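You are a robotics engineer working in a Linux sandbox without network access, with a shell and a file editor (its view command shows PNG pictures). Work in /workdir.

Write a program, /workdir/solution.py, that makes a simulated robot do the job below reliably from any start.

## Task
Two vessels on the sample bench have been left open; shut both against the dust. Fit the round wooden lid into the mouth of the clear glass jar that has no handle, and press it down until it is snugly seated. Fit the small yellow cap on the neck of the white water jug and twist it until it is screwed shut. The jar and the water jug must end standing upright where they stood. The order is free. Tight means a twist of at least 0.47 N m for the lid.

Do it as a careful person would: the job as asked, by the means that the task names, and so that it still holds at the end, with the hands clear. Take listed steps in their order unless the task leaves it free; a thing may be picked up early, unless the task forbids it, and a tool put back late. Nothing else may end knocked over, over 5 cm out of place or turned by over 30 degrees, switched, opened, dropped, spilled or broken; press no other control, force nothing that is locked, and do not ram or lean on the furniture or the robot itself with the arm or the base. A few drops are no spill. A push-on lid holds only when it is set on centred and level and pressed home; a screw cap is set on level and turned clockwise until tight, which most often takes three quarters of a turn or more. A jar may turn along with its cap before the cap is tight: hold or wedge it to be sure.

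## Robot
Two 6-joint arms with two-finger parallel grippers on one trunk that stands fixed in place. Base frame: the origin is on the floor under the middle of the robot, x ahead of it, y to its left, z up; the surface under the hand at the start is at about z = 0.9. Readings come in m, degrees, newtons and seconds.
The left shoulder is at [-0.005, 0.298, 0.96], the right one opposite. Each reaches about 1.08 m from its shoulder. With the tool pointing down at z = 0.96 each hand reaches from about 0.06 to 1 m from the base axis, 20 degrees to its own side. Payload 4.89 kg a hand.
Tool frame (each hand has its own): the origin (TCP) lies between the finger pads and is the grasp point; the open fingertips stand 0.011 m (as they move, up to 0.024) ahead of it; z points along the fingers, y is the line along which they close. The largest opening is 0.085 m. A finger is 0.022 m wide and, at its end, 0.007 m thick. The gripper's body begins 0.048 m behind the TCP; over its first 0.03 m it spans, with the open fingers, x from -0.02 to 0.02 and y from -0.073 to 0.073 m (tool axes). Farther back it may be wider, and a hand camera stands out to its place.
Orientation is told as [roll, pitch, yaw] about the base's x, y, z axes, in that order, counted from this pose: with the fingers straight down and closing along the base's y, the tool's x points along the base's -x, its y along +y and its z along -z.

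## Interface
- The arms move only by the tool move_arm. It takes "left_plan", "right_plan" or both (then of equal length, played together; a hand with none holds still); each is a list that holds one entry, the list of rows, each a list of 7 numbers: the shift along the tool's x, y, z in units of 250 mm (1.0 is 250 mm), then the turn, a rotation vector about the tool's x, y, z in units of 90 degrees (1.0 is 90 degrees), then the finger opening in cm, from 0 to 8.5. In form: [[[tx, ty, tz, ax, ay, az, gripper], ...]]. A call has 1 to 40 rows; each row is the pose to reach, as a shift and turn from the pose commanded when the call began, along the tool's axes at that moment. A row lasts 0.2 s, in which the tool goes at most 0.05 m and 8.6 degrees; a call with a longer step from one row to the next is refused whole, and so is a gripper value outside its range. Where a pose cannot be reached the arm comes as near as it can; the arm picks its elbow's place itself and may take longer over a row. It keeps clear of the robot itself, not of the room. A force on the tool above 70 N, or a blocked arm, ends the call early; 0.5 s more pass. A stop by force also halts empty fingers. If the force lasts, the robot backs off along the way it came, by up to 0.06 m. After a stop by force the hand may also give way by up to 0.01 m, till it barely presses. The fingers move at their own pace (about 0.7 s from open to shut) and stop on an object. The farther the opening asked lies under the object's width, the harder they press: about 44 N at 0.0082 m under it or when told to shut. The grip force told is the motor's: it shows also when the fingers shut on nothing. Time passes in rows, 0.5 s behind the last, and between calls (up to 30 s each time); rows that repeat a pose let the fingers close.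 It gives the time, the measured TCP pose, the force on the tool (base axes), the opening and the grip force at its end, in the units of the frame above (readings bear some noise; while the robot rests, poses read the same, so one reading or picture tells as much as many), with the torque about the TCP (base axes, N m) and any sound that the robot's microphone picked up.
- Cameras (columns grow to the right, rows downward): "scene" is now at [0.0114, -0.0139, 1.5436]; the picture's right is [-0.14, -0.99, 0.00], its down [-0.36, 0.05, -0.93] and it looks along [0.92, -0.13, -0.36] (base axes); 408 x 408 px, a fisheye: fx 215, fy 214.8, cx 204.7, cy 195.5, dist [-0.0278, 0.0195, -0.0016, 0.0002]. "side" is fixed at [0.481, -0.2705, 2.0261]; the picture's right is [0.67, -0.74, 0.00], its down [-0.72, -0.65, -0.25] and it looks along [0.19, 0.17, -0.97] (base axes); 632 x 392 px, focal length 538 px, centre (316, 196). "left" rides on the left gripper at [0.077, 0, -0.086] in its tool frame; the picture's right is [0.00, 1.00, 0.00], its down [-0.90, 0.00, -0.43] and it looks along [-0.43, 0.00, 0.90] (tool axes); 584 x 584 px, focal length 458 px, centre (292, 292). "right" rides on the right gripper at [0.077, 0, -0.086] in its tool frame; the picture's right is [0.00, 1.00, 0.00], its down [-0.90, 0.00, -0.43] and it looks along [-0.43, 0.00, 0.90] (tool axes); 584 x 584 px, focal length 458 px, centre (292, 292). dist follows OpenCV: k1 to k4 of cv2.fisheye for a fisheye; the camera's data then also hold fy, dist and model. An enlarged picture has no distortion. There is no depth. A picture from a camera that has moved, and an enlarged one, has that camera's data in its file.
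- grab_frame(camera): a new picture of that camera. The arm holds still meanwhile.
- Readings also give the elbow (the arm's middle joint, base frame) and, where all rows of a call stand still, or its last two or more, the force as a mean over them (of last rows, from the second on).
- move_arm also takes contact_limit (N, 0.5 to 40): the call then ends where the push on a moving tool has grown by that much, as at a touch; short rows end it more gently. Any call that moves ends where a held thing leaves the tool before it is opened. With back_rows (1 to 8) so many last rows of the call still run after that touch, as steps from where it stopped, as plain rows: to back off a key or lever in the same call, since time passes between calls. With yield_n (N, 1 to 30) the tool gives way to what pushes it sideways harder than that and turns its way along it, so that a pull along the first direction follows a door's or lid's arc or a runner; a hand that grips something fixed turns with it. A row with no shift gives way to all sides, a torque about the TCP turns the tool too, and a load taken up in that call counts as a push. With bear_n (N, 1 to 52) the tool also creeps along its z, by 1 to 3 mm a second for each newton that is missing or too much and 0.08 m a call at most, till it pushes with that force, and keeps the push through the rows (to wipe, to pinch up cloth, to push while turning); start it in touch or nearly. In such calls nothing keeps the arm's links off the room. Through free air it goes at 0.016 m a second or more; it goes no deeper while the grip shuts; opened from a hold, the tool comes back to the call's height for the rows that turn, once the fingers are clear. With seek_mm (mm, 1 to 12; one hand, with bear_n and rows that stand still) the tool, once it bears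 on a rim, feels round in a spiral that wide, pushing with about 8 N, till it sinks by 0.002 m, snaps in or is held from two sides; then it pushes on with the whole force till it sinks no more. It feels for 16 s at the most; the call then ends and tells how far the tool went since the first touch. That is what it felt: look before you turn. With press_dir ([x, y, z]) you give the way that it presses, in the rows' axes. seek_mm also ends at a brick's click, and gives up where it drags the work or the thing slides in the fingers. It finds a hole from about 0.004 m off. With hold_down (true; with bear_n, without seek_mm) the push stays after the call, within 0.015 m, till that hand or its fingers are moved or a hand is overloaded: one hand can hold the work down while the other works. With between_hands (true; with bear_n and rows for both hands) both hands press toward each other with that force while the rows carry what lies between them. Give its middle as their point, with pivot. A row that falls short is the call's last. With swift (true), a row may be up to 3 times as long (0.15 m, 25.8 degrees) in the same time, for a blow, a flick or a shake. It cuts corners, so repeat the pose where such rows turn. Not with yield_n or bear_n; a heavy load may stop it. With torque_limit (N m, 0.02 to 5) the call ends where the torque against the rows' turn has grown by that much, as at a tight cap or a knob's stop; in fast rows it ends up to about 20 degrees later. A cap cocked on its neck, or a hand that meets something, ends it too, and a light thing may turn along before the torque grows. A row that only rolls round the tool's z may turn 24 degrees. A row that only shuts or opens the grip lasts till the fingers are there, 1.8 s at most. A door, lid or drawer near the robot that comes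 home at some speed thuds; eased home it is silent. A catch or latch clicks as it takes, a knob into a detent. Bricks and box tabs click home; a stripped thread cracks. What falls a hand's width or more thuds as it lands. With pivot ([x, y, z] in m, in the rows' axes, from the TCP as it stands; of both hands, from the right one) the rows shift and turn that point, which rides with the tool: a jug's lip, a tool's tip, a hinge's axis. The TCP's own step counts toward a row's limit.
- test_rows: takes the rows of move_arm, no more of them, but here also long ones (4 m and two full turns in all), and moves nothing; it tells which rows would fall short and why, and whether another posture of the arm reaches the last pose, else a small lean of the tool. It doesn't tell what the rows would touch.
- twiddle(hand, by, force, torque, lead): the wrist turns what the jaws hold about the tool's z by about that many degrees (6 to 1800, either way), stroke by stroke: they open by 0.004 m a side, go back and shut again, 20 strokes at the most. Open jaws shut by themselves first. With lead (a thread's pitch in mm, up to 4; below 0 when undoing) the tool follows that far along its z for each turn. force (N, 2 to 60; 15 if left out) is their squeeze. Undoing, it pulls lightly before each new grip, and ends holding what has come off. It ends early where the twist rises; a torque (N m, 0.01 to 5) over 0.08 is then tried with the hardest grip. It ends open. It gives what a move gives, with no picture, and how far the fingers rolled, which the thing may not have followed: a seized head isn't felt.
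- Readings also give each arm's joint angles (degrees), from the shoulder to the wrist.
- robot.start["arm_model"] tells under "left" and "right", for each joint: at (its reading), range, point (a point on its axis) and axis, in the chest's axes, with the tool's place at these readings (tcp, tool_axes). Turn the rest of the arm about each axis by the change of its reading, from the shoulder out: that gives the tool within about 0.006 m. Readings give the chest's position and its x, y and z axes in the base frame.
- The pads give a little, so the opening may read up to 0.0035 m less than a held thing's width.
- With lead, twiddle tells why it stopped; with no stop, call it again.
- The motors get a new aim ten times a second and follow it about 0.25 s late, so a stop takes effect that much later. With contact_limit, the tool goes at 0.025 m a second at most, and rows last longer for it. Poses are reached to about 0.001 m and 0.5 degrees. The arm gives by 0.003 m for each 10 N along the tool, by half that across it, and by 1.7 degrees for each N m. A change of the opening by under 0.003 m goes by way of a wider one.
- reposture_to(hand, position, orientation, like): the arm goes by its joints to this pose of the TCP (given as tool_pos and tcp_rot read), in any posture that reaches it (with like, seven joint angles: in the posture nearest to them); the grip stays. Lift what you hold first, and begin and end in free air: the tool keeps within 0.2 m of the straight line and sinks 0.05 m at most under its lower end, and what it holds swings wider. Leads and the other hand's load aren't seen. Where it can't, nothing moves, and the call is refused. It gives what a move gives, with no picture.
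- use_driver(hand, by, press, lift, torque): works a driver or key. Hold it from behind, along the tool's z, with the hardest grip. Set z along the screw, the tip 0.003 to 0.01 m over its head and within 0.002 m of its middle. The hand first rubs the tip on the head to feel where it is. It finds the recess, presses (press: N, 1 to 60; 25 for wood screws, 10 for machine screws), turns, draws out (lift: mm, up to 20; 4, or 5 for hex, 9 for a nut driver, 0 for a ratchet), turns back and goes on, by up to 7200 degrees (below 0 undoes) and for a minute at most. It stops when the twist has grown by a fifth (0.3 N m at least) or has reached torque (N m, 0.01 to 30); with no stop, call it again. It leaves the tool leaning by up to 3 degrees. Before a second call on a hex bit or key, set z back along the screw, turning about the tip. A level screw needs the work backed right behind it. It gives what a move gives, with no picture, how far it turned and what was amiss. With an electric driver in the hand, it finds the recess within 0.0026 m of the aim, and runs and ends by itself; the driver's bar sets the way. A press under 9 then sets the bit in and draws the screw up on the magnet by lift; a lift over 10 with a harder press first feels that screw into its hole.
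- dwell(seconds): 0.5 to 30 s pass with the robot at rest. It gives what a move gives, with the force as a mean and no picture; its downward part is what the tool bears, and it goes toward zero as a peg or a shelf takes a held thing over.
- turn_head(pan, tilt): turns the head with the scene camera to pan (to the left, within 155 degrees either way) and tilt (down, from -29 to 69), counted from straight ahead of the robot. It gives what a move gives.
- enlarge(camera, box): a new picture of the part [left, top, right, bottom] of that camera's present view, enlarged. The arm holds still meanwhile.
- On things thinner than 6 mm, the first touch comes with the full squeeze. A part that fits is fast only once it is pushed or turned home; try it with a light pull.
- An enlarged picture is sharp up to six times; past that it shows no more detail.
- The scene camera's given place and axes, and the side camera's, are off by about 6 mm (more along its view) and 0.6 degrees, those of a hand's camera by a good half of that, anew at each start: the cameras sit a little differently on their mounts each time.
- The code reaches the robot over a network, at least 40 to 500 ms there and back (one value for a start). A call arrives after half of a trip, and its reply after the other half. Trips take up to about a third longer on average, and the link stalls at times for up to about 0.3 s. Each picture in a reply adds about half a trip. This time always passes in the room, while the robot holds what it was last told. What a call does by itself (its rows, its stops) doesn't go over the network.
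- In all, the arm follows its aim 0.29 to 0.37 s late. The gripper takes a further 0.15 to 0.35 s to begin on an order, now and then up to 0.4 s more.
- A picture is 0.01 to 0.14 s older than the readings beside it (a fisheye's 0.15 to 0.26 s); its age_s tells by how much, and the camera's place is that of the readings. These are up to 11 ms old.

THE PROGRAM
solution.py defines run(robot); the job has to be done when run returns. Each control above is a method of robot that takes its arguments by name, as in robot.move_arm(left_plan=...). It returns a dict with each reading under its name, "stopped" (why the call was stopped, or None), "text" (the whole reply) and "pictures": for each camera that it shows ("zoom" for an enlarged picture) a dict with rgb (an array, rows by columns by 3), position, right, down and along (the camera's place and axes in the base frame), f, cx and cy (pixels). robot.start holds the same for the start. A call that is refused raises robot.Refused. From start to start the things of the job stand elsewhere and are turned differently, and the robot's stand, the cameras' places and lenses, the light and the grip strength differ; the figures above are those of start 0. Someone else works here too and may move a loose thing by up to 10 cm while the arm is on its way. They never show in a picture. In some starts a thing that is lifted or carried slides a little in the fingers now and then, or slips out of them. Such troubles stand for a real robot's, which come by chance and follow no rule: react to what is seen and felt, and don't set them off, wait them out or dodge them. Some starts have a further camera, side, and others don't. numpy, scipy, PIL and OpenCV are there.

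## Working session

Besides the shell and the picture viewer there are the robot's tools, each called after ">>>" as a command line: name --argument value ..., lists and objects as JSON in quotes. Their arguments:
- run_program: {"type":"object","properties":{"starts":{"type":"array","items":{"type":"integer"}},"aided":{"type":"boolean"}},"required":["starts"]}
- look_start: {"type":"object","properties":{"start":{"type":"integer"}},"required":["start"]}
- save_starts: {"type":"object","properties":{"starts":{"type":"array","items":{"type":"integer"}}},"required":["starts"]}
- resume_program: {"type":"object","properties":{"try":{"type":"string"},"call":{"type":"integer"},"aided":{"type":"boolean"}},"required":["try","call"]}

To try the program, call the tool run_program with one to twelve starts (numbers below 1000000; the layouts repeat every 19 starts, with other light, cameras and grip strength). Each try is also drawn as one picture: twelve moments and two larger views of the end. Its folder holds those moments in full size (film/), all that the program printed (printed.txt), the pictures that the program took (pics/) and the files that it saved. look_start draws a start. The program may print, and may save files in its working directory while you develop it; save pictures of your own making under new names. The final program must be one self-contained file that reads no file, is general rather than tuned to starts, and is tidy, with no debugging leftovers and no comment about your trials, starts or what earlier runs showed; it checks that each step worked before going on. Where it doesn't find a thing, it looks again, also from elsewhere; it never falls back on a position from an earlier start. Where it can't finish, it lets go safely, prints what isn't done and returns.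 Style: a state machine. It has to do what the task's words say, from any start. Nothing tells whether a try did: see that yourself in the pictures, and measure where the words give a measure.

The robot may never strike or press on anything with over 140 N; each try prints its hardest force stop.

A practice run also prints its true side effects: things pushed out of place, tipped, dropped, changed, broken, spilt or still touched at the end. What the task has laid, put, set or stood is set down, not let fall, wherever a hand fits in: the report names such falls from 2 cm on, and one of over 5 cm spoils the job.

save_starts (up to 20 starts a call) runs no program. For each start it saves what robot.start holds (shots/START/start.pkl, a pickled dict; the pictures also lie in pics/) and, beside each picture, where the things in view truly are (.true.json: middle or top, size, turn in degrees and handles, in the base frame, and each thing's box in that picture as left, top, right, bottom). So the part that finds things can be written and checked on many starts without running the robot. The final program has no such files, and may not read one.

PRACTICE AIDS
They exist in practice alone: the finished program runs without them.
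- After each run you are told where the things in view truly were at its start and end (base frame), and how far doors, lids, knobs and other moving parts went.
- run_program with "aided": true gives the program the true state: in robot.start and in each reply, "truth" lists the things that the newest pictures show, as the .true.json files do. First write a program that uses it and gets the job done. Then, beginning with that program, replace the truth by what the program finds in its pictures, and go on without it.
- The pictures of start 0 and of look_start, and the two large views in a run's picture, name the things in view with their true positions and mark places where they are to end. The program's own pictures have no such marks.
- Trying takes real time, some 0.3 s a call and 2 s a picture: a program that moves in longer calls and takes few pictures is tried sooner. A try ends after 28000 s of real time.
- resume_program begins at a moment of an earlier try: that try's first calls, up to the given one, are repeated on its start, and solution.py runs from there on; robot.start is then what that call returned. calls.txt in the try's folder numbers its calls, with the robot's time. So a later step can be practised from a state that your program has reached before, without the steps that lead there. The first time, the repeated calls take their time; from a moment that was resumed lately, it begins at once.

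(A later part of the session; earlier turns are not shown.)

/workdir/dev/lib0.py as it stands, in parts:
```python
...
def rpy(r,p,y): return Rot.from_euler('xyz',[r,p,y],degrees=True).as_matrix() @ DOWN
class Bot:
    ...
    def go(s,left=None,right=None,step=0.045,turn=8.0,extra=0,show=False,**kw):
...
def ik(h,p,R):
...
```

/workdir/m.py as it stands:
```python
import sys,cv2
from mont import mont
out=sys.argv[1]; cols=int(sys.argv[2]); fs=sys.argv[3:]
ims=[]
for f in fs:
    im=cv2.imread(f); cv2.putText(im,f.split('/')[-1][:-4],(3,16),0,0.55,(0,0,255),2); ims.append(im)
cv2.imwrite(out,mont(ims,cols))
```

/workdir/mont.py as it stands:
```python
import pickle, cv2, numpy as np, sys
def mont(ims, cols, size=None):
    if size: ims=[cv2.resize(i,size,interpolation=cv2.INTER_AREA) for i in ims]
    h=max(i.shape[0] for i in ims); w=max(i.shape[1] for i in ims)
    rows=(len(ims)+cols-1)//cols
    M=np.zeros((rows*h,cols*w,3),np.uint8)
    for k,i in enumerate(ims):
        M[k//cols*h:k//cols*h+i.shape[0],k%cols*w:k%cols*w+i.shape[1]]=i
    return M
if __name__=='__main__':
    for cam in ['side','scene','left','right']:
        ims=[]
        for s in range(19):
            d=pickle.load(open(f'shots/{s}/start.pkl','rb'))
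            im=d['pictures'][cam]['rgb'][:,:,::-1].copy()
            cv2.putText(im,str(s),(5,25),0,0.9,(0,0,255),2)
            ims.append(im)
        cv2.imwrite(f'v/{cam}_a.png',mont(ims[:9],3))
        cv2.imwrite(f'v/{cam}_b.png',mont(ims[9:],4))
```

```bash
cd /workdir; cat runs/013_start19/calls.txt | cut -c1-260; python3 m.py v/a.png 4 runs/013_start19/pics/0{02,05,08,11}_left.png runs/013_start19/pics/0{03,06,09,12}_right.png; python3 -c "
import pickle,numpy as np
np.set_printoptions(precision=4,suppress=True)
from scipy.spatial.transform import Rotation as Rot
for d in pickle.load(open('runs/013_start19/data.pkl','rb')):
    if d['pos'] is None: continue
    p=d['pic']
    R=Rot.from_euler('xyz',d['rot'],degrees=True).as_matrix()@np.diag([-1,1,-1.])
    print(d['tag'],d['cam'],R.T@(np.array(p['position'])-d['pos']),R.T@p['along'],R.T@p['right'],'| cmd',d['cmd'][1].T@(p['position']-d['cmd'][0]),d['cmd'][1].T@p['along'],d['q'])
"
```

```text
1 2.0 s move_arm
2 2.1 s grab_frame
3 2.2 s grab_frame
4 5.2 s move_arm
5 5.3 s grab_frame
6 5.4 s grab_frame
7 9.8 s move_arm
8 9.9 s grab_frame
9 10.0 s grab_frame
10 12.4 s move_arm
11 12.5 s grab_frame
12 12.6 s grab_frame
0 right [ 0.0776  0.0001 -0.0864] [-0.4292  0.      0.9032] [0.0017 1.     0.0007] | cmd [ 0.0776  0.0001 -0.0864] [-0.4292  0.      0.9032] [18.8, -14.1, 0.0, 76.7, 62.6, 89.9, 18.8]
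0 left [ 0.076  -0.0006 -0.0856] [-0.4295  0.0003  0.9031] [0.002  1.     0.0006] | cmd [ 0.076  -0.0006 -0.0856] [-0.4295  0.0003  0.9031] [31.1, -0.9, 0.0, 68.7, 67.9, 90.0, 31.1][ WARN:0@0.018] global loadsave.cpp:275 findDecoder imread_('runs/013_start19/pics/005_left.png'): can't open/read file: check file path/integrity
[ WARN:0@0.018] global loadsave.cpp:275 findDecoder imread_('runs/013_start19/pics/008_left.png'): can't open/read file: check file path/integrity
[ WARN:0@0.018] global loadsave.cpp:275 findDecoder imread_('runs/013_start19/pics/011_left.png'): can't open/read file: check file path/integrity
[ WARN:0@0.028] global loadsave.cpp:275 findDecoder imread_('runs/013_start19/pics/006_right.png'): can't open/read file: check file path/integrity
[ WARN:0@0.028] global loadsave.cpp:275 findDecoder imread_('runs/013_start19/pics/009_right.png'): can't open/read file: check file path/integrity
[ WARN:0@0.028] global loadsave.cpp:275 findDecoder imread_('runs/013_start19/pics/012_right.png'): can't open/read file: check file path/integrity
Traceback (most recent call last):
  File "/workdir/m.py", line 7, in <module>
    cv2.imwrite(out,mont(ims,cols))
                    ~~~~^^^^^^^^^^
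  File "/workdir/mont.py", line 4, in mont
    h=max(i.shape[0] for i in ims); w=max(i.shape[1] for i in ims)
  File "/workdir/mont.py", line 4, in <genexpr>
    h=max(i.shape[0] for i in ims); w=max(i.shape[1] for i in ims)
          ^^^^^^^
AttributeError: 'NoneType' object has no attribute 'shape'
```

View /workdir/v/a.png

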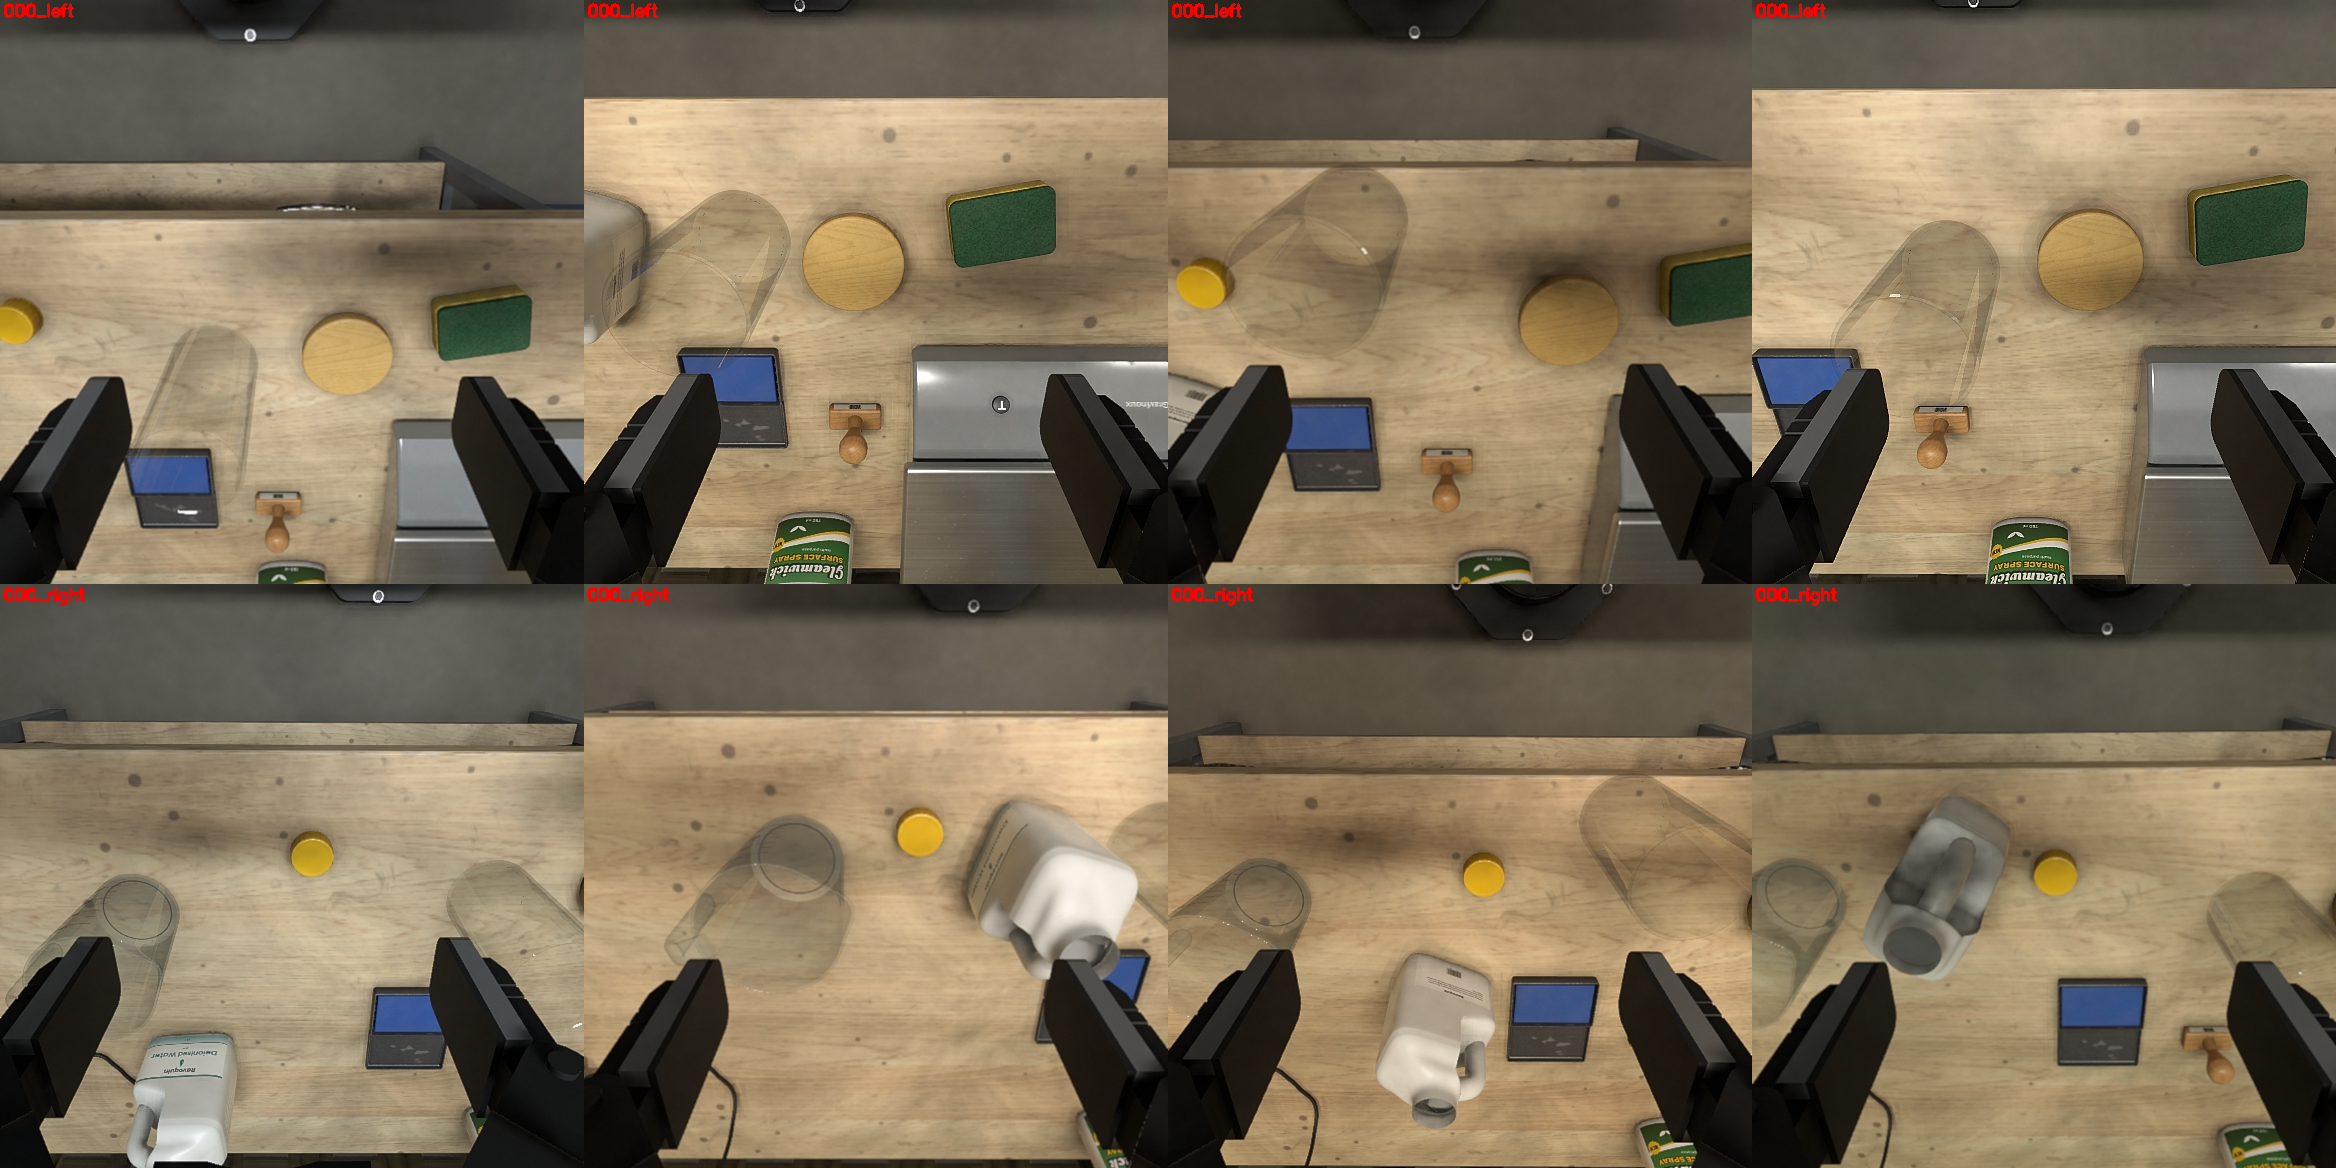

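```bash
cd /workdir; ls runs/013_start19/pics/*.png; python3 -c "
import pickle,numpy as np
np.set_printoptions(precision=4,suppress=True)
from scipy.spatial.transform import Rotation as Rot
for d in pickle.load(open('runs/013_start19/data.pkl','rb')):
    if d['cmd'] is None: continue
    p=d['pic']
    print(d['tag'],d['cam'],'| cmd',d['cmd'][1].T@(p['position']-d['cmd'][0]),d['cmd'][1].T@p['along'],d['cmd'][1].T@p['right'],p['age_s'])
"
cat > dv.py <<'E'
import sys,pickle,cv2
from mont import mont
D=[d for d in pickle.load(open(sys.argv[1]+'/data.pkl','rb')) if d['cam'] in ('left','right') and d['tag']!='0']
ims=[]
for d in sorted(D,key=lambda d:d['cam']):
    im=cv2.imdecode(d['pic']['jpg'],1)[:,:,::-1].copy(); cv2.putText(im,d['cam']+d['tag'],(3,25),0,0.9,(0,0,255),2); ims.append(im)
cv2.imwrite('v/a.png',mont(ims,4,(400,400)))
E
python3 dv.py runs/013_start19
```

```text
runs/013_start19/pics/000_left.png
runs/013_start19/pics/000_right.png
runs/013_start19/pics/000_scene.png
runs/013_start19/pics/000_side.png
runs/013_start19/pics/002_left.png
runs/013_start19/pics/003_right.png
runs/013_start19/pics/006_left.png
runs/013_start19/pics/007_right.png
runs/013_start19/pics/009_left.png
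runs/013_start19/pics/010_right.png
runs/013_start19/pics/013_left.png
runs/013_start19/pics/014_right.png
0 right | cmd [ 0.0776  0.0001 -0.0864] [-0.4292  0.      0.9032] [0.0017 1.     0.0007] 0.033
0 left | cmd [ 0.076  -0.0006 -0.0856] [-0.4295  0.0003  0.9031] [0.002  1.     0.0006] 0.044
1 left | cmd [ 0.0753 -0.0013 -0.0853] [-0.4273  0.0011  0.9041] [ 0.0005  1.     -0.001 ] 0.032
1 right | cmd [ 0.0781 -0.0001 -0.0848] [-0.4284  0.0032  0.9036] [ 0.002   1.     -0.0026] 0.027
2 left | cmd [ 0.076   0.0017 -0.0855] [-0.4339 -0.0039  0.901 ] [0.001  1.     0.0049] 0.023
2 right | cmd [ 0.0768  0.0002 -0.0869] [-0.4291  0.0018  0.9033] [ 0.0003  1.     -0.0018] 0.018
3 left | cmd [ 0.0771 -0.0016 -0.0858] [-0.4314 -0.0002  0.9022] [0.0005 1.     0.0004] 0.043
3 right | cmd [ 0.0767 -0.     -0.0859] [-0.4304 -0.0016  0.9027] [0.0003 1.     0.0019] 0.025
4 left | cmd [ 0.0805  0.0013 -0.0822] [-0.4485  0.0186  0.8936] [0.2888 0.9492 0.1252] 0.043
4 right | cmd [ 0.0848  0.0139 -0.0815] [-0.4082 -0.056   0.9112] [-0.2501  0.9667 -0.0525] 0.038
```

View /workdir/v/a.png

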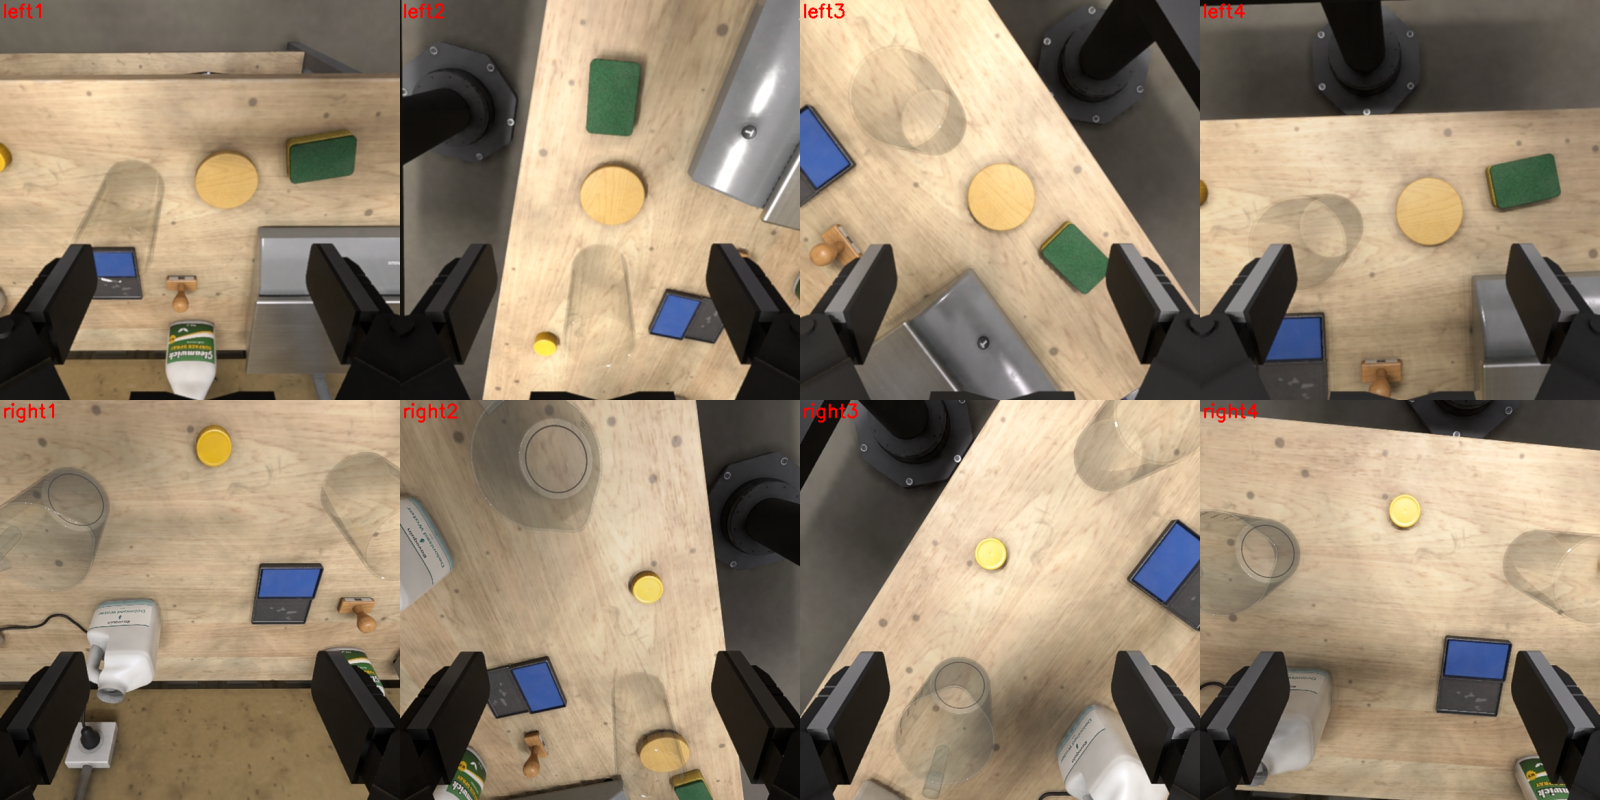

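```bash
cd /workdir && cat > dev/e10.py <<'E'
S=[(((0.42,0.14,1.27),0,8),((0.54,-0.22,1.28),0,14)),
   (((0.53,0.28,1.27),-75,0),((0.60,-0.31,1.27),75,0)),
   (((0.54,0.15,1.27),55,-20),((0.57,-0.22,1.28),-55,-15))]
def run(robot):
    b=Bot(robot); data=[]
    def keep(r,cam,tag):
        p=dict(r['pictures'][cam]); p['jpg']=cv2.imencode('.png',p.pop('rgb'))[1]; l=b.last
        data.append(dict(tag=tag,cam=cam,pic=p,truth=r['truth'],pos=l.get(cam+'_tool_pos'),rot=l.get(cam+'_tcp_rot'),w=l.get(cam+'_width'),cmd=b.cmd.get(cam),q=l.get(cam+'_joint angles')))
    for h in robot.start['pictures']: keep(robot.start,h,'0')
    for k,(l,r) in enumerate(S):
        b.go(left=(l[0],rpy(0,-l[2],l[1]),8.5),right=(r[0],rpy(0,-r[2],r[1]),8.5),extra=1)
        for h in ('left','right'): keep(robot.grab_frame(camera=h),h,str(k+1))
    pickle.dump(data,open('data.pkl','wb'))
E
cat dev/lib0.py dev/e10.py > solution.py; python3 -c "
from solution import *
for l,r in S+[(((0.58,0.10,1.27),-20,-25),((0.62,-0.20,1.30),20,-10))]:
    print(np.round(ik('left',np.array(l[0]),rpy(0,-l[2],l[1])),2),np.round(ik('right',np.array(r[0]),rpy(0,-r[2],r[1])),2))
"
```

```text
[22.47  0.62 81.45 93.05 22.28] [ 8.69  0.64 77.9  92.1   8.44]
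[  0.73   0.67  70.98  90.   -74.27] [ -2.56   0.7   61.45  90.   -77.56]
[ 7.25  0.71 58.23 72.38 60.76] [ 1.54  0.73 54.82 77.53 55.62]
[19.09  0.83  0.   90.39 -0.83] [  9.34   0.8   24.91  91.84 -10.5 ]
```

>>> run_program --starts '[38,39,40,41,42,43,44,45,46,47]' --aided true

```text
start 38: the program ran to its end; ended at 14 s after 9 calls; force stops 0; side effects: none; picture: runs/014_start38/film.png
truly, at the start (base frame, m): sample jar middle [0.599, 0.01, 0.982], turned 109.0 degrees; deionised water jug middle [0.853, -0.358, 0.999], turned -86.0 degrees; lid middle [0.54, -0.2, 0.911], turned 90.0 degrees; measuring jug middle [0.624, -0.42, 0.972], turned -70.0 degrees; lid middle [0.58, 0.16, 0.913], turned 90.0 degrees
truly, at the end (base frame, m): sample jar middle [0.599, 0.01, 0.982], turned 109.0 degrees; deionised water jug middle [0.853, -0.358, 0.999], turned -86.0 degrees; lid middle [0.58, 0.16, 0.913], turned 90.0 degrees; lid middle [0.54, -0.2, 0.911], turned 90.0 degrees; measuring jug middle [0.624, -0.42, 0.972], turned -70.0 degrees; sponge middle [0.54, 0.3, 0.916]; sample scale tare button middle [0.716, 0.31, 0.964], slid to -0.0 (shut 0.0, open 0.002)
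truly, parts that move: sample scale tare button slides from 0 (shut) to 2 (open) mm: -0 at the start, -0 to -0 on the way, -0 at the end

start 39: the program ran to its end; ended at 10 s after 9 calls; force stops 0; side effects: none; picture: runs/014_start39/film.png
truly, at the start (base frame, m): sample jar middle [0.444, 0.032, 0.982], turned 60.0 degrees; deionised water jug middle [0.825, -0.086, 0.999], turned 74.0 degrees; measuring jug middle [0.494, -0.32, 0.972], turned -70.0 degrees; lid middle [0.49, -0.1, 0.911], turned 90.0 degrees
truly, at the end (base frame, m): sample jar middle [0.444, 0.032, 0.982], turned 60.0 degrees; deionised water jug middle [0.825, -0.086, 0.999], turned 74.0 degrees; measuring jug middle [0.494, -0.32, 0.972], turned -70.0 degrees; lid middle [0.53, 0.26, 0.913], turned 90.0 degrees; rubber stamp middle [0.694, 0.18, 0.939], turned -90.0 degrees; lid middle [0.49, -0.1, 0.911], turned 90.0 degrees; ink pad middle [0.674, 0.04, 0.908], turned -90.0 degrees; sample scale tare button middle [0.666, 0.41, 0.964], slid to -0.0 (shut 0.0, open 0.002); sponge middle [0.49, 0.4, 0.916]
truly, parts that move: sample scale tare button slides from 0 (shut) to 2 (open) mm: -0 at the start, -0 to -0 on the way, -0 at the end; analyser hood turns from 0 (shut) to 95 (open) degrees: -0 at the start, -0 to -0 on the way, -0 at the end

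start 40: the program ran to its end; ended at 11 s after 9 calls; force stops 0; side effects: none; picture: runs/014_start40/film.png
truly, at the start (base frame, m): sample jar middle [0.533, 0.007, 0.982], turned 80.0 degrees; deionised water jug middle [0.821, -0.095, 0.999], turned -164.0 degrees; lid middle [0.58, 0.21, 0.913], turned 90.0 degrees; lid middle [0.54, -0.15, 0.911], turned 90.0 degrees; measuring jug middle [0.58, -0.308, 0.972], turned -70.0 degrees; sponge middle [0.54, 0.35, 0.916]
truly, at the end (base frame, m): sample jar middle [0.533, 0.007, 0.982], turned 80.0 degrees; deionised water jug middle [0.821, -0.095, 0.999], turned -164.0 degrees; measuring jug middle [0.58, -0.308, 0.972], turned -70.0 degrees; lid middle [0.58, 0.21, 0.913], turned 90.0 degrees; lid middle [0.54, -0.15, 0.911], turned 90.0 degrees; sponge middle [0.54, 0.35, 0.916]; sample scale tare button middle [0.716, 0.36, 0.964], slid to -0.0 (shut 0.0, open 0.002); rubber stamp middle [0.78, 0.192, 0.939], turned -90.0 degrees; ink pad middle [0.76, 0.052, 0.908], turned -90.0 degrees
truly, parts that move: sample scale tare button slides from 0 (shut) to 2 (open) mm: -0 at the start, -0 to -0 on the way, -0 at the end

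start 41: the program ran to its end; ended at 14 s after 9 calls; force stops 0; side effects: none; picture: runs/014_start41/film.png
truly, at the start (base frame, m): sample jar middle [0.51, 0.047, 0.982], turned 90.0 degrees; deionised water jug middle [0.521, -0.095, 0.999], turned -17.0 degrees; lid middle [0.49, -0.2, 0.911], turned 90.0 degrees; lid middle [0.53, 0.16, 0.913], turned 90.0 degrees; measuring jug middle [0.53, -0.343, 0.972], turned -70.0 degrees; sponge middle [0.49, 0.3, 0.916]
truly, at the end (base frame, m): sample jar middle [0.51, 0.047, 0.982], turned 90.0 degrees; deionised water jug middle [0.521, -0.095, 0.999], turned -17.0 degrees; measuring jug middle [0.53, -0.343, 0.972], turned -70.0 degrees; lid middle [0.53, 0.16, 0.913], turned 90.0 degrees; sample scale tare button middle [0.666, 0.31, 0.964], slid to -0.0 (shut 0.0, open 0.002); lid middle [0.49, -0.2, 0.911], turned 90.0 degrees; sponge middle [0.49, 0.3, 0.916]; rubber stamp middle [0.73, 0.157, 0.939], turned -90.0 degrees; ink pad middle [0.71, 0.017, 0.908], turned -90.0 degrees
truly, parts that move: sample scale tare button slides from 0 (shut) to 2 (open) mm: -0 at the start, -0 to -0 on the way, -0 at the end

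start 42: the program ran to its end; ended at 11 s after 9 calls; force stops 0; side effects: none; picture: runs/014_start42/film.png
truly, at the start (base frame, m): sample jar middle [0.634, 0.173, 0.982], turned 170.0 degrees; deionised water jug middle [0.704, -0.102, 0.999], turned 76.0 degrees; lid middle [0.44, -0.1, 0.911], turned 90.0 degrees; lid middle [0.48, 0.26, 0.913], turned 90.0 degrees
truly, at the end (base frame, m): sample jar middle [0.634, 0.173, 0.982], turned 170.0 degrees; deionised water jug middle [0.704, -0.102, 0.999], turned 76.0 degrees; measuring jug middle [0.615, -0.32, 0.972], turned -70.0 degrees; lid middle [0.48, 0.26, 0.913], turned 90.0 degrees; spray bottle trigger middle [0.88, 0.237, 1.125], turned to -0.0 degrees (shut 0.0, open 20.0); lid middle [0.44, -0.1, 0.911], turned 90.0 degrees; sample scale tare button middle [0.616, 0.41, 0.964], slid to -0.0 (shut 0.0, open 0.002); spray bottle middle [0.88, 0.2, 1.035], turned -90.0 degrees; rubber stamp middle [0.815, 0.18, 0.939], turned -90.0 degrees; sponge middle [0.44, 0.4, 0.916]; analyser plug middle [0.939, -0.34, 1.06], turned 90.0 degrees; ink pad middle [0.795, 0.04, 0.908], turned -90.0 degrees; analyser cord middle [0.817, -0.388, 0.944]
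truly, parts that move: sample scale tare button slides from 0 (shut) to 2 (open) mm: -0 at the start, -0 to -0 on the way, -0 at the end; spray bottle trigger turns from 0 (shut) to 20 (open) degrees: -0 at the start, -0 to -0 on the way, -0 at the end; analyser hood turns from 0 (shut) to 95 (open) degrees: -0 at the start, -0 to -0 on the way, -0 at the end; bottom left reference sample cabinet drawer slides from 0 (shut) to 125 (open) mm: 0 at the start, 0 to 0 on the way, 0 at the end

start 43: the program ran to its end; ended at 12 s after 9 calls; force stops 0; side effects: none; picture: runs/014_start43/film.png
truly, at the start (base frame, m): sample jar middle [0.519, 0.08, 0.982], turned 161.0 degrees; deionised water jug middle [0.786, -0.257, 0.999], turned -44.0 degrees; lid middle [0.58, 0.21, 0.913], turned 90.0 degrees; sponge middle [0.54, 0.35, 0.916]; lid middle [0.54, -0.15, 0.911], turned 90.0 degrees; ink pad middle [0.76, 0.025, 0.908], turned -90.0 degrees; rubber stamp middle [0.78, 0.165, 0.939], turned -90.0 degrees; measuring jug middle [0.58, -0.335, 0.972], turned -70.0 degrees
truly, at the end (base frame, m): sample jar middle [0.519, 0.08, 0.982], turned 161.0 degrees; deionised water jug middle [0.786, -0.257, 0.999], turned -44.0 degrees; measuring jug middle [0.58, -0.335, 0.972], turned -70.0 degrees; lid middle [0.58, 0.21, 0.913], turned 90.0 degrees; lid middle [0.54, -0.15, 0.911], turned 90.0 degrees; sponge middle [0.54, 0.35, 0.916]; sample scale tare button middle [0.716, 0.36, 0.964], slid to -0.0 (shut 0.0, open 0.002); rubber stamp middle [0.78, 0.165, 0.939], turned -90.0 degrees; ink pad middle [0.76, 0.025, 0.908], turned -90.0 degrees
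truly, parts that move: sample scale tare button slides from 0 (shut) to 2 (open) mm: -0 at the start, -0 to -0 on the way, -0 at the end

start 44: the program ran to its end; ended at 10 s after 9 calls; force stops 0; side effects: none; picture: runs/014_start44/film.png
truly, at the start (base frame, m): sample jar middle [0.508, 0.065, 0.982], turned -54.0 degrees; deionised water jug middle [0.762, -0.231, 0.999], turned -95.0 degrees; lid middle [0.49, -0.15, 0.911], turned 90.0 degrees; measuring jug middle [0.53, -0.454, 0.972], turned -70.0 degrees; lid middle [0.53, 0.21, 0.913], turned 90.0 degrees; sponge middle [0.49, 0.35, 0.916]
truly, at the end (base frame, m): sample jar middle [0.508, 0.065, 0.982], turned -54.0 degrees; deionised water jug middle [0.762, -0.231, 0.999], turned -95.0 degrees; lid middle [0.53, 0.21, 0.913], turned 90.0 degrees; lid middle [0.49, -0.15, 0.911], turned 90.0 degrees; measuring jug middle [0.53, -0.454, 0.972], turned -70.0 degrees; sample scale tare button middle [0.666, 0.36, 0.964], slid to -0.0 (shut 0.0, open 0.002); rubber stamp middle [0.73, 0.046, 0.939], turned -90.0 degrees; sponge middle [0.49, 0.35, 0.916]; ink pad middle [0.71, -0.094, 0.908], turned -90.0 degrees
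truly, parts that move: sample scale tare button slides from 0 (shut) to 2 (open) mm: -0 at the start, -0 to -0 on the way, -0 at the end

start 45: the program ran to its end; ended at 12 s after 9 calls; force stops 0; side effects: none; picture: runs/014_start45/film.png
truly, at the start (base frame, m): sample jar middle [0.447, -0.01, 0.982], turned 78.0 degrees; deionised water jug middle [0.588, -0.229, 0.999], turned 81.0 degrees; lid middle [0.48, 0.16, 0.913], turned 90.0 degrees; sponge middle [0.44, 0.3, 0.916]; lid middle [0.44, -0.2, 0.911], turned 90.0 degrees; sample scale tare button middle [0.616, 0.31, 0.964], slid to -0.0 (shut 0.0, open 0.002)
truly, at the end (base frame, m): sample jar middle [0.447, -0.01, 0.982], turned 78.0 degrees; deionised water jug middle [0.588, -0.229, 0.999], turned 81.0 degrees; sample scale tare button middle [0.616, 0.31, 0.964], slid to -0.0 (shut 0.0, open 0.002); lid middle [0.48, 0.16, 0.913], turned 90.0 degrees; measuring jug middle [0.579, -0.42, 0.972], turned -70.0 degrees; lid middle [0.44, -0.2, 0.911], turned 90.0 degrees; sponge middle [0.44, 0.3, 0.916]; rubber stamp middle [0.779, 0.08, 0.939], turned -90.0 degrees; sample scale middle [0.76, 0.37, 1.11], turned -90.0 degrees; spray bottle middle [0.88, 0.1, 1.035], turned -90.0 degrees; ink pad middle [0.759, -0.06, 0.908], turned -90.0 degrees
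truly, parts that move: sample scale tare button slides from 0 (shut) to 2 (open) mm: -0 at the start, -0 to -0 on the way, -0 at the end

start 46: the program ran to its end; ended at 12 s after 9 calls; force stops 0; side effects: none; picture: runs/014_start46/film.png
truly, at the start (base frame, m): sample jar middle [0.555, 0.002, 0.982], turned 161.0 degrees; deionised water jug middle [0.889, -0.098, 0.999], turned -3.0 degrees; measuring jug middle [0.53, -0.252, 0.972], turned -70.0 degrees; lid middle [0.49, -0.1, 0.911], turned 90.0 degrees; lid middle [0.53, 0.26, 0.913], turned 90.0 degrees
truly, at the end (base frame, m): sample jar middle [0.555, 0.002, 0.982], turned 161.0 degrees; deionised water jug middle [0.889, -0.098, 0.999], turned -3.0 degrees; measuring jug middle [0.53, -0.252, 0.972], turned -70.0 degrees; lid middle [0.53, 0.26, 0.913], turned 90.0 degrees; lid middle [0.49, -0.1, 0.911], turned 90.0 degrees; ink pad middle [0.71, 0.109, 0.908], turned -90.0 degrees; rubber stamp middle [0.73, 0.249, 0.939], turned -90.0 degrees; sample scale tare button middle [0.666, 0.41, 0.964], slid to -0.0 (shut 0.0, open 0.002); spray bottle trigger middle [0.93, 0.237, 1.125], turned to -0.0 degrees (shut 0.0, open 20.0); sponge middle [0.49, 0.4, 0.916]
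truly, parts that move: sample scale tare button slides from 0 (shut) to 2 (open) mm: -0 at the start, -0 to -0 on the way, -0 at the end; spray bottle trigger turns from 0 (shut) to 20 (open) degrees: -0 at the start, -0 to -0 on the way, -0 at the end; analyser hood turns from 0 (shut) to 95 (open) degrees: -0 at the start, -0 to -0 on the way, -0 at the end

start 47: the program ran to its end; ended at 11 s after 9 calls; force stops 0; side effects: none; picture: runs/014_start47/film.png
truly, at the start (base frame, m): sample jar middle [0.426, 0.002, 0.982], turned -163.0 degrees; deionised water jug middle [0.655, -0.2, 0.999], turned 67.0 degrees; lid middle [0.49, -0.15, 0.911], turned 90.0 degrees; lid middle [0.53, 0.21, 0.913], turned 90.0 degrees; measuring jug middle [0.53, -0.416, 0.972], turned -70.0 degrees; sponge middle [0.49, 0.35, 0.916]
truly, at the end (base frame, m): sample jar middle [0.426, 0.002, 0.982], turned -163.0 degrees; deionised water jug middle [0.655, -0.2, 0.999], turned 67.0 degrees; lid middle [0.53, 0.21, 0.913], turned 90.0 degrees; measuring jug middle [0.53, -0.416, 0.972], turned -70.0 degrees; lid middle [0.49, -0.15, 0.911], turned 90.0 degrees; sample scale tare button middle [0.666, 0.36, 0.964], slid to -0.0 (shut 0.0, open 0.002); rubber stamp middle [0.73, 0.085, 0.939], turned -90.0 degrees; sponge middle [0.49, 0.35, 0.916]; ink pad middle [0.71, -0.055, 0.908], turned -90.0 degrees
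truly, parts that move: sample scale tare button slides from 0 (shut) to 2 (open) mm: -0 at the start, -0 to -0 on the way, -0 at the end
```

>>> run_program --starts '[48,49,50,51,52,53,54,55,56]' --aided true

```text
start 48: the program ran to its end; ended at 10 s after 9 calls; force stops 0; side effects: none; picture: runs/015_start48/film.png
truly, at the start (base frame, m): sample jar middle [0.434, 0.115, 0.982], turned -148.0 degrees; deionised water jug middle [0.704, -0.157, 0.999], turned -40.0 degrees; lid middle [0.53, 0.26, 0.913], turned 90.0 degrees; measuring jug middle [0.53, -0.29, 0.972], turned -70.0 degrees; lid middle [0.49, -0.1, 0.911], turned 90.0 degrees; sponge middle [0.49, 0.4, 0.916]; ink pad middle [0.71, 0.07, 0.908], turned -90.0 degrees; rubber stamp middle [0.73, 0.21, 0.939], turned -90.0 degrees; sample scale tare button middle [0.666, 0.41, 0.964], slid to -0.0 (shut 0.0, open 0.002)
truly, at the end (base frame, m): sample jar middle [0.434, 0.115, 0.982], turned -148.0 degrees; deionised water jug middle [0.704, -0.157, 0.999], turned -40.0 degrees; measuring jug middle [0.53, -0.29, 0.972], turned -70.0 degrees; lid middle [0.53, 0.26, 0.913], turned 90.0 degrees; lid middle [0.49, -0.1, 0.911], turned 90.0 degrees; rubber stamp middle [0.73, 0.21, 0.939], turned -90.0 degrees; ink pad middle [0.71, 0.07, 0.908], turned -90.0 degrees; sample scale tare button middle [0.666, 0.41, 0.964], slid to -0.0 (shut 0.0, open 0.002); spray bottle trigger middle [0.93, 0.237, 1.125], turned to -0.0 degrees (shut 0.0, open 20.0); sponge middle [0.49, 0.4, 0.916]
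truly, parts that move: sample scale tare button slides from 0 (shut) to 2 (open) mm: -0 at the start, -0 to -0 on the way, -0 at the end; spray bottle trigger turns from 0 (shut) to 20 (open) degrees: -0 at the start, -0 to -0 on the way, -0 at the end; analyser hood turns from 0 (shut) to 95 (open) degrees: -0 at the start, -0 to -0 on the way, -0 at the end

start 49: the program ran to its end; ended at 11 s after 9 calls; force stops 0; side effects: none; picture: runs/015_start49/film.png
truly, at the start (base frame, m): sample jar middle [0.481, 0.103, 0.982], turned 56.0 degrees; deionised water jug middle [0.859, -0.244, 0.999], turned 159.0 degrees; measuring jug middle [0.65, -0.32, 0.972], turned -70.0 degrees; lid middle [0.53, 0.26, 0.913], turned 90.0 degrees; lid middle [0.49, -0.1, 0.911], turned 90.0 degrees; sponge middle [0.49, 0.4, 0.916]
truly, at the end (base frame, m): sample jar middle [0.481, 0.103, 0.982], turned 56.0 degrees; deionised water jug middle [0.859, -0.244, 0.999], turned 159.0 degrees; measuring jug middle [0.65, -0.32, 0.972], turned -70.0 degrees; lid middle [0.53, 0.26, 0.913], turned 90.0 degrees; lid middle [0.49, -0.1, 0.911], turned 90.0 degrees; sponge middle [0.49, 0.4, 0.916]
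truly, parts that move: sample scale tare button slides from 0 (shut) to 2 (open) mm: -0 at the start, -0 to -0 on the way, -0 at the end; analyser hood turns from 0 (shut) to 95 (open) degrees: -0 at the start, -0 to -0 on the way, -0 at the end

start 50: the program ran to its end; ended at 14 s after 9 calls; force stops 0; side effects: none; picture: runs/015_start50/film.png
truly, at the start (base frame, m): sample jar middle [0.482, -0.007, 0.982], turned 51.0 degrees; deionised water jug middle [0.667, -0.23, 0.999], turned -39.0 degrees; measuring jug middle [0.567, -0.42, 0.972], turned -70.0 degrees; lid middle [0.48, 0.16, 0.913], turned 90.0 degrees; lid middle [0.44, -0.2, 0.911], turned 90.0 degrees; sponge middle [0.44, 0.3, 0.916]; sample scale tare button middle [0.616, 0.31, 0.964], slid to -0.0 (shut 0.0, open 0.002)
truly, at the end (base frame, m): sample jar middle [0.482, -0.007, 0.982], turned 51.0 degrees; deionised water jug middle [0.667, -0.23, 0.999], turned -39.0 degrees; sample scale tare button middle [0.616, 0.31, 0.964], slid to -0.0 (shut 0.0, open 0.002); lid middle [0.48, 0.16, 0.913], turned 90.0 degrees; measuring jug middle [0.567, -0.42, 0.972], turned -70.0 degrees; lid middle [0.44, -0.2, 0.911], turned 90.0 degrees; sponge middle [0.44, 0.3, 0.916]; rubber stamp middle [0.767, 0.08, 0.939], turned -90.0 degrees; sample scale middle [0.76, 0.37, 1.11], turned -90.0 degrees; ink pad middle [0.747, -0.06, 0.908], turned -90.0 degrees; spray bottle middle [0.88, 0.1, 1.035], turned -90.0 degrees
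truly, parts that move: sample scale tare button slides from 0 (shut) to 2 (open) mm: -0 at the start, -0 to -0 on the way, -0 at the end

start 51: the program ran to its end; ended at 13 s after 9 calls; force stops 0; side effects: none; picture: runs/015_start51/film.png
truly, at the start (base frame, m): sample jar middle [0.543, 0.073, 0.982], turned 147.0 degrees; deionised water jug middle [0.47, -0.256, 0.999], turned 149.0 degrees; measuring jug middle [0.53, -0.452, 0.972], turned -70.0 degrees; lid middle [0.49, -0.15, 0.911], turned 90.0 degrees; lid middle [0.53, 0.21, 0.913], turned 90.0 degrees
truly, at the end (base frame, m): sample jar middle [0.543, 0.073, 0.982], turned 147.0 degrees; deionised water jug middle [0.47, -0.256, 0.999], turned 149.0 degrees; lid middle [0.53, 0.21, 0.913], turned 90.0 degrees; lid middle [0.49, -0.15, 0.911], turned 90.0 degrees; measuring jug middle [0.53, -0.452, 0.972], turned -70.0 degrees; sample scale tare button middle [0.666, 0.36, 0.964], slid to -0.0 (shut 0.0, open 0.002); rubber stamp middle [0.73, 0.048, 0.939], turned -90.0 degrees; sponge middle [0.49, 0.35, 0.916]; ink pad middle [0.71, -0.092, 0.908], turned -90.0 degrees
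truly, parts that move: sample scale tare button slides from 0 (shut) to 2 (open) mm: -0 at the start, -0 to -0 on the way, -0 at the end

start 52: the program ran to its end; ended at 10 s after 9 calls; force stops 0; side effects: none; picture: runs/015_start52/film.png
truly, at the start (base frame, m): sample jar middle [0.438, -0.007, 0.982], turned 67.0 degrees; deionised water jug middle [0.898, -0.27, 0.999], turned 42.0 degrees; lid middle [0.53, 0.16, 0.913], turned 90.0 degrees; sponge middle [0.49, 0.3, 0.916]; lid middle [0.49, -0.2, 0.911], turned 90.0 degrees; measuring jug middle [0.53, -0.491, 0.972], turned -70.0 degrees; rubber stamp middle [0.73, 0.009, 0.939], turned -90.0 degrees
truly, at the end (base frame, m): sample jar middle [0.438, -0.007, 0.982], turned 67.0 degrees; deionised water jug middle [0.898, -0.27, 0.999], turned 42.0 degrees; lid middle [0.53, 0.16, 0.913], turned 90.0 degrees; sample scale tare button middle [0.666, 0.31, 0.964], slid to -0.0 (shut 0.0, open 0.002); lid middle [0.49, -0.2, 0.911], turned 90.0 degrees; sponge middle [0.49, 0.3, 0.916]; ink pad middle [0.71, -0.131, 0.908], turned -90.0 degrees; measuring jug middle [0.53, -0.491, 0.972], turned -70.0 degrees; spray bottle trigger middle [0.93, 0.137, 1.125], turned to -0.0 degrees (shut 0.0, open 20.0); rubber stamp middle [0.73, 0.009, 0.939], turned -90.0 degrees
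truly, parts that move: sample scale tare button slides from 0 (shut) to 2 (open) mm: -0 at the start, -0 to -0 on the way, -0 at the end; spray bottle trigger turns from 0 (shut) to 20 (open) degrees: -0 at the start, -0 to -0 on the way, -0 at the end

start 53: the program ran to its end; ended at 10 s after 9 calls; force stops 0; side effects: none; picture: runs/015_start53/film.png
truly, at the start (base frame, m): sample jar middle [0.479, -0.012, 0.982], turned -13.0 degrees; deionised water jug middle [0.82, -0.3, 0.999], turned -91.0 degrees; lid middle [0.53, 0.16, 0.913], turned 90.0 degrees; measuring jug middle [0.53, -0.451, 0.972], turned -70.0 degrees; sponge middle [0.49, 0.3, 0.916]; lid middle [0.49, -0.2, 0.911], turned 90.0 degrees
truly, at the end (base frame, m): sample jar middle [0.479, -0.012, 0.982], turned -13.0 degrees; deionised water jug middle [0.82, -0.3, 0.999], turned -91.0 degrees; lid middle [0.53, 0.16, 0.913], turned 90.0 degrees; sample scale tare button middle [0.666, 0.31, 0.964], slid to -0.0 (shut 0.0, open 0.002); lid middle [0.49, -0.2, 0.911], turned 90.0 degrees; measuring jug middle [0.53, -0.451, 0.972], turned -70.0 degrees; sponge middle [0.49, 0.3, 0.916]; rubber stamp middle [0.73, 0.05, 0.939], turned -90.0 degrees; ink pad middle [0.71, -0.09, 0.908], turned -90.0 degrees; spray bottle trigger middle [0.93, 0.137, 1.125], turned to -0.0 degrees (shut 0.0, open 20.0)
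truly, parts that move: sample scale tare button slides from 0 (shut) to 2 (open) mm: -0 at the start, -0 to -0 on the way, -0 at the end; spray bottle trigger turns from 0 (shut) to 20 (open) degrees: -0 at the start, -0 to -0 on the way, -0 at the end

start 54: the program ran to its end; ended at 12 s after 9 calls; force stops 0; side effects: none; picture: runs/015_start54/film.png
truly, at the start (base frame, m): sample jar middle [0.548, 0.027, 0.982], turned -52.0 degrees; deionised water jug middle [0.828, -0.25, 0.999], turned -127.0 degrees; measuring jug middle [0.53, -0.418, 0.972], turned -70.0 degrees; lid middle [0.49, -0.15, 0.911], turned 90.0 degrees; lid middle [0.53, 0.21, 0.913], turned 90.0 degrees; sponge middle [0.49, 0.35, 0.916]
truly, at the end (base frame, m): sample jar middle [0.548, 0.027, 0.982], turned -52.0 degrees; deionised water jug middle [0.828, -0.25, 0.999], turned -127.0 degrees; lid middle [0.53, 0.21, 0.913], turned 90.0 degrees; measuring jug middle [0.53, -0.418, 0.972], turned -70.0 degrees; lid middle [0.49, -0.15, 0.911], turned 90.0 degrees; sample scale tare button middle [0.666, 0.36, 0.964], slid to -0.0 (shut 0.0, open 0.002); rubber stamp middle [0.73, 0.083, 0.939], turned -90.0 degrees; sponge middle [0.49, 0.35, 0.916]; ink pad middle [0.71, -0.057, 0.908], turned -90.0 degrees
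truly, parts that move: sample scale tare button slides from 0 (shut) to 2 (open) mm: -0 at the start, -0 to -0 on the way, -0 at the end

start 55: the program ran to its end; ended at 10 s after 9 calls; force stops 0; side effects: none; picture: runs/015_start55/film.png
truly, at the start (base frame, m): sample jar middle [0.494, 0.049, 0.982], turned -61.0 degrees; deionised water jug middle [0.778, -0.177, 0.999], turned -100.0 degrees; measuring jug middle [0.48, -0.336, 0.972], turned -70.0 degrees; lid middle [0.48, 0.21, 0.913], turned 90.0 degrees; lid middle [0.44, -0.15, 0.911], turned 90.0 degrees; sponge middle [0.44, 0.35, 0.916]; sample scale tare button middle [0.616, 0.36, 0.964], slid to -0.0 (shut 0.0, open 0.002); rubber stamp middle [0.68, 0.165, 0.939], turned -90.0 degrees; ink pad middle [0.66, 0.025, 0.908], turned -90.0 degrees
truly, at the end (base frame, m): sample jar middle [0.494, 0.049, 0.982], turned -61.0 degrees; deionised water jug middle [0.778, -0.177, 0.999], turned -100.0 degrees; measuring jug middle [0.48, -0.336, 0.972], turned -70.0 degrees; lid middle [0.48, 0.21, 0.913], turned 90.0 degrees; rubber stamp middle [0.68, 0.165, 0.939], turned -90.0 degrees; sample scale tare button middle [0.616, 0.36, 0.964], slid to -0.0 (shut 0.0, open 0.002); lid middle [0.44, -0.15, 0.911], turned 90.0 degrees; ink pad middle [0.66, 0.025, 0.908], turned -90.0 degrees; sponge middle [0.44, 0.35, 0.916]; spray bottle middle [0.88, 0.15, 1.035], turned -90.0 degrees
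truly, parts that move: sample scale tare button slides from 0 (shut) to 2 (open) mm: -0 at the start, -0 to -0 on the way, -0 at the end; spray bottle trigger turns from 0 (shut) to 20 (open) degrees: -0 at the start, -0 to -0 on the way, -0 at the end

start 56: the program ran to its end; ended at 13 s after 9 calls; force stops 0; side effects: none; picture: runs/015_start56/film.png
truly, at the start (base frame, m): sample jar middle [0.425, 0.024, 0.982], turned -165.0 degrees; deionised water jug middle [0.77, -0.303, 0.999], turned -115.0 degrees; measuring jug middle [0.48, -0.326, 0.972], turned -70.0 degrees; lid middle [0.44, -0.15, 0.911], turned 90.0 degrees; lid middle [0.48, 0.21, 0.913], turned 90.0 degrees
truly, at the end (base frame, m): sample jar middle [0.425, 0.024, 0.982], turned -165.0 degrees; deionised water jug middle [0.77, -0.303, 0.999], turned -115.0 degrees; measuring jug middle [0.48, -0.326, 0.972], turned -70.0 degrees; lid middle [0.48, 0.21, 0.913], turned 90.0 degrees; rubber stamp middle [0.68, 0.174, 0.939], turned -90.0 degrees; sample scale tare button middle [0.616, 0.36, 0.964], slid to -0.0 (shut 0.0, open 0.002); lid middle [0.44, -0.15, 0.911], turned 90.0 degrees; ink pad middle [0.66, 0.034, 0.908], turned -90.0 degrees; sponge middle [0.44, 0.35, 0.916]; spray bottle middle [0.88, 0.15, 1.035], turned -90.0 degrees
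truly, parts that move: sample scale tare button slides from 0 (shut) to 2 (open) mm: -0 at the start, -0 to -0 on the way, -0 at the end
```

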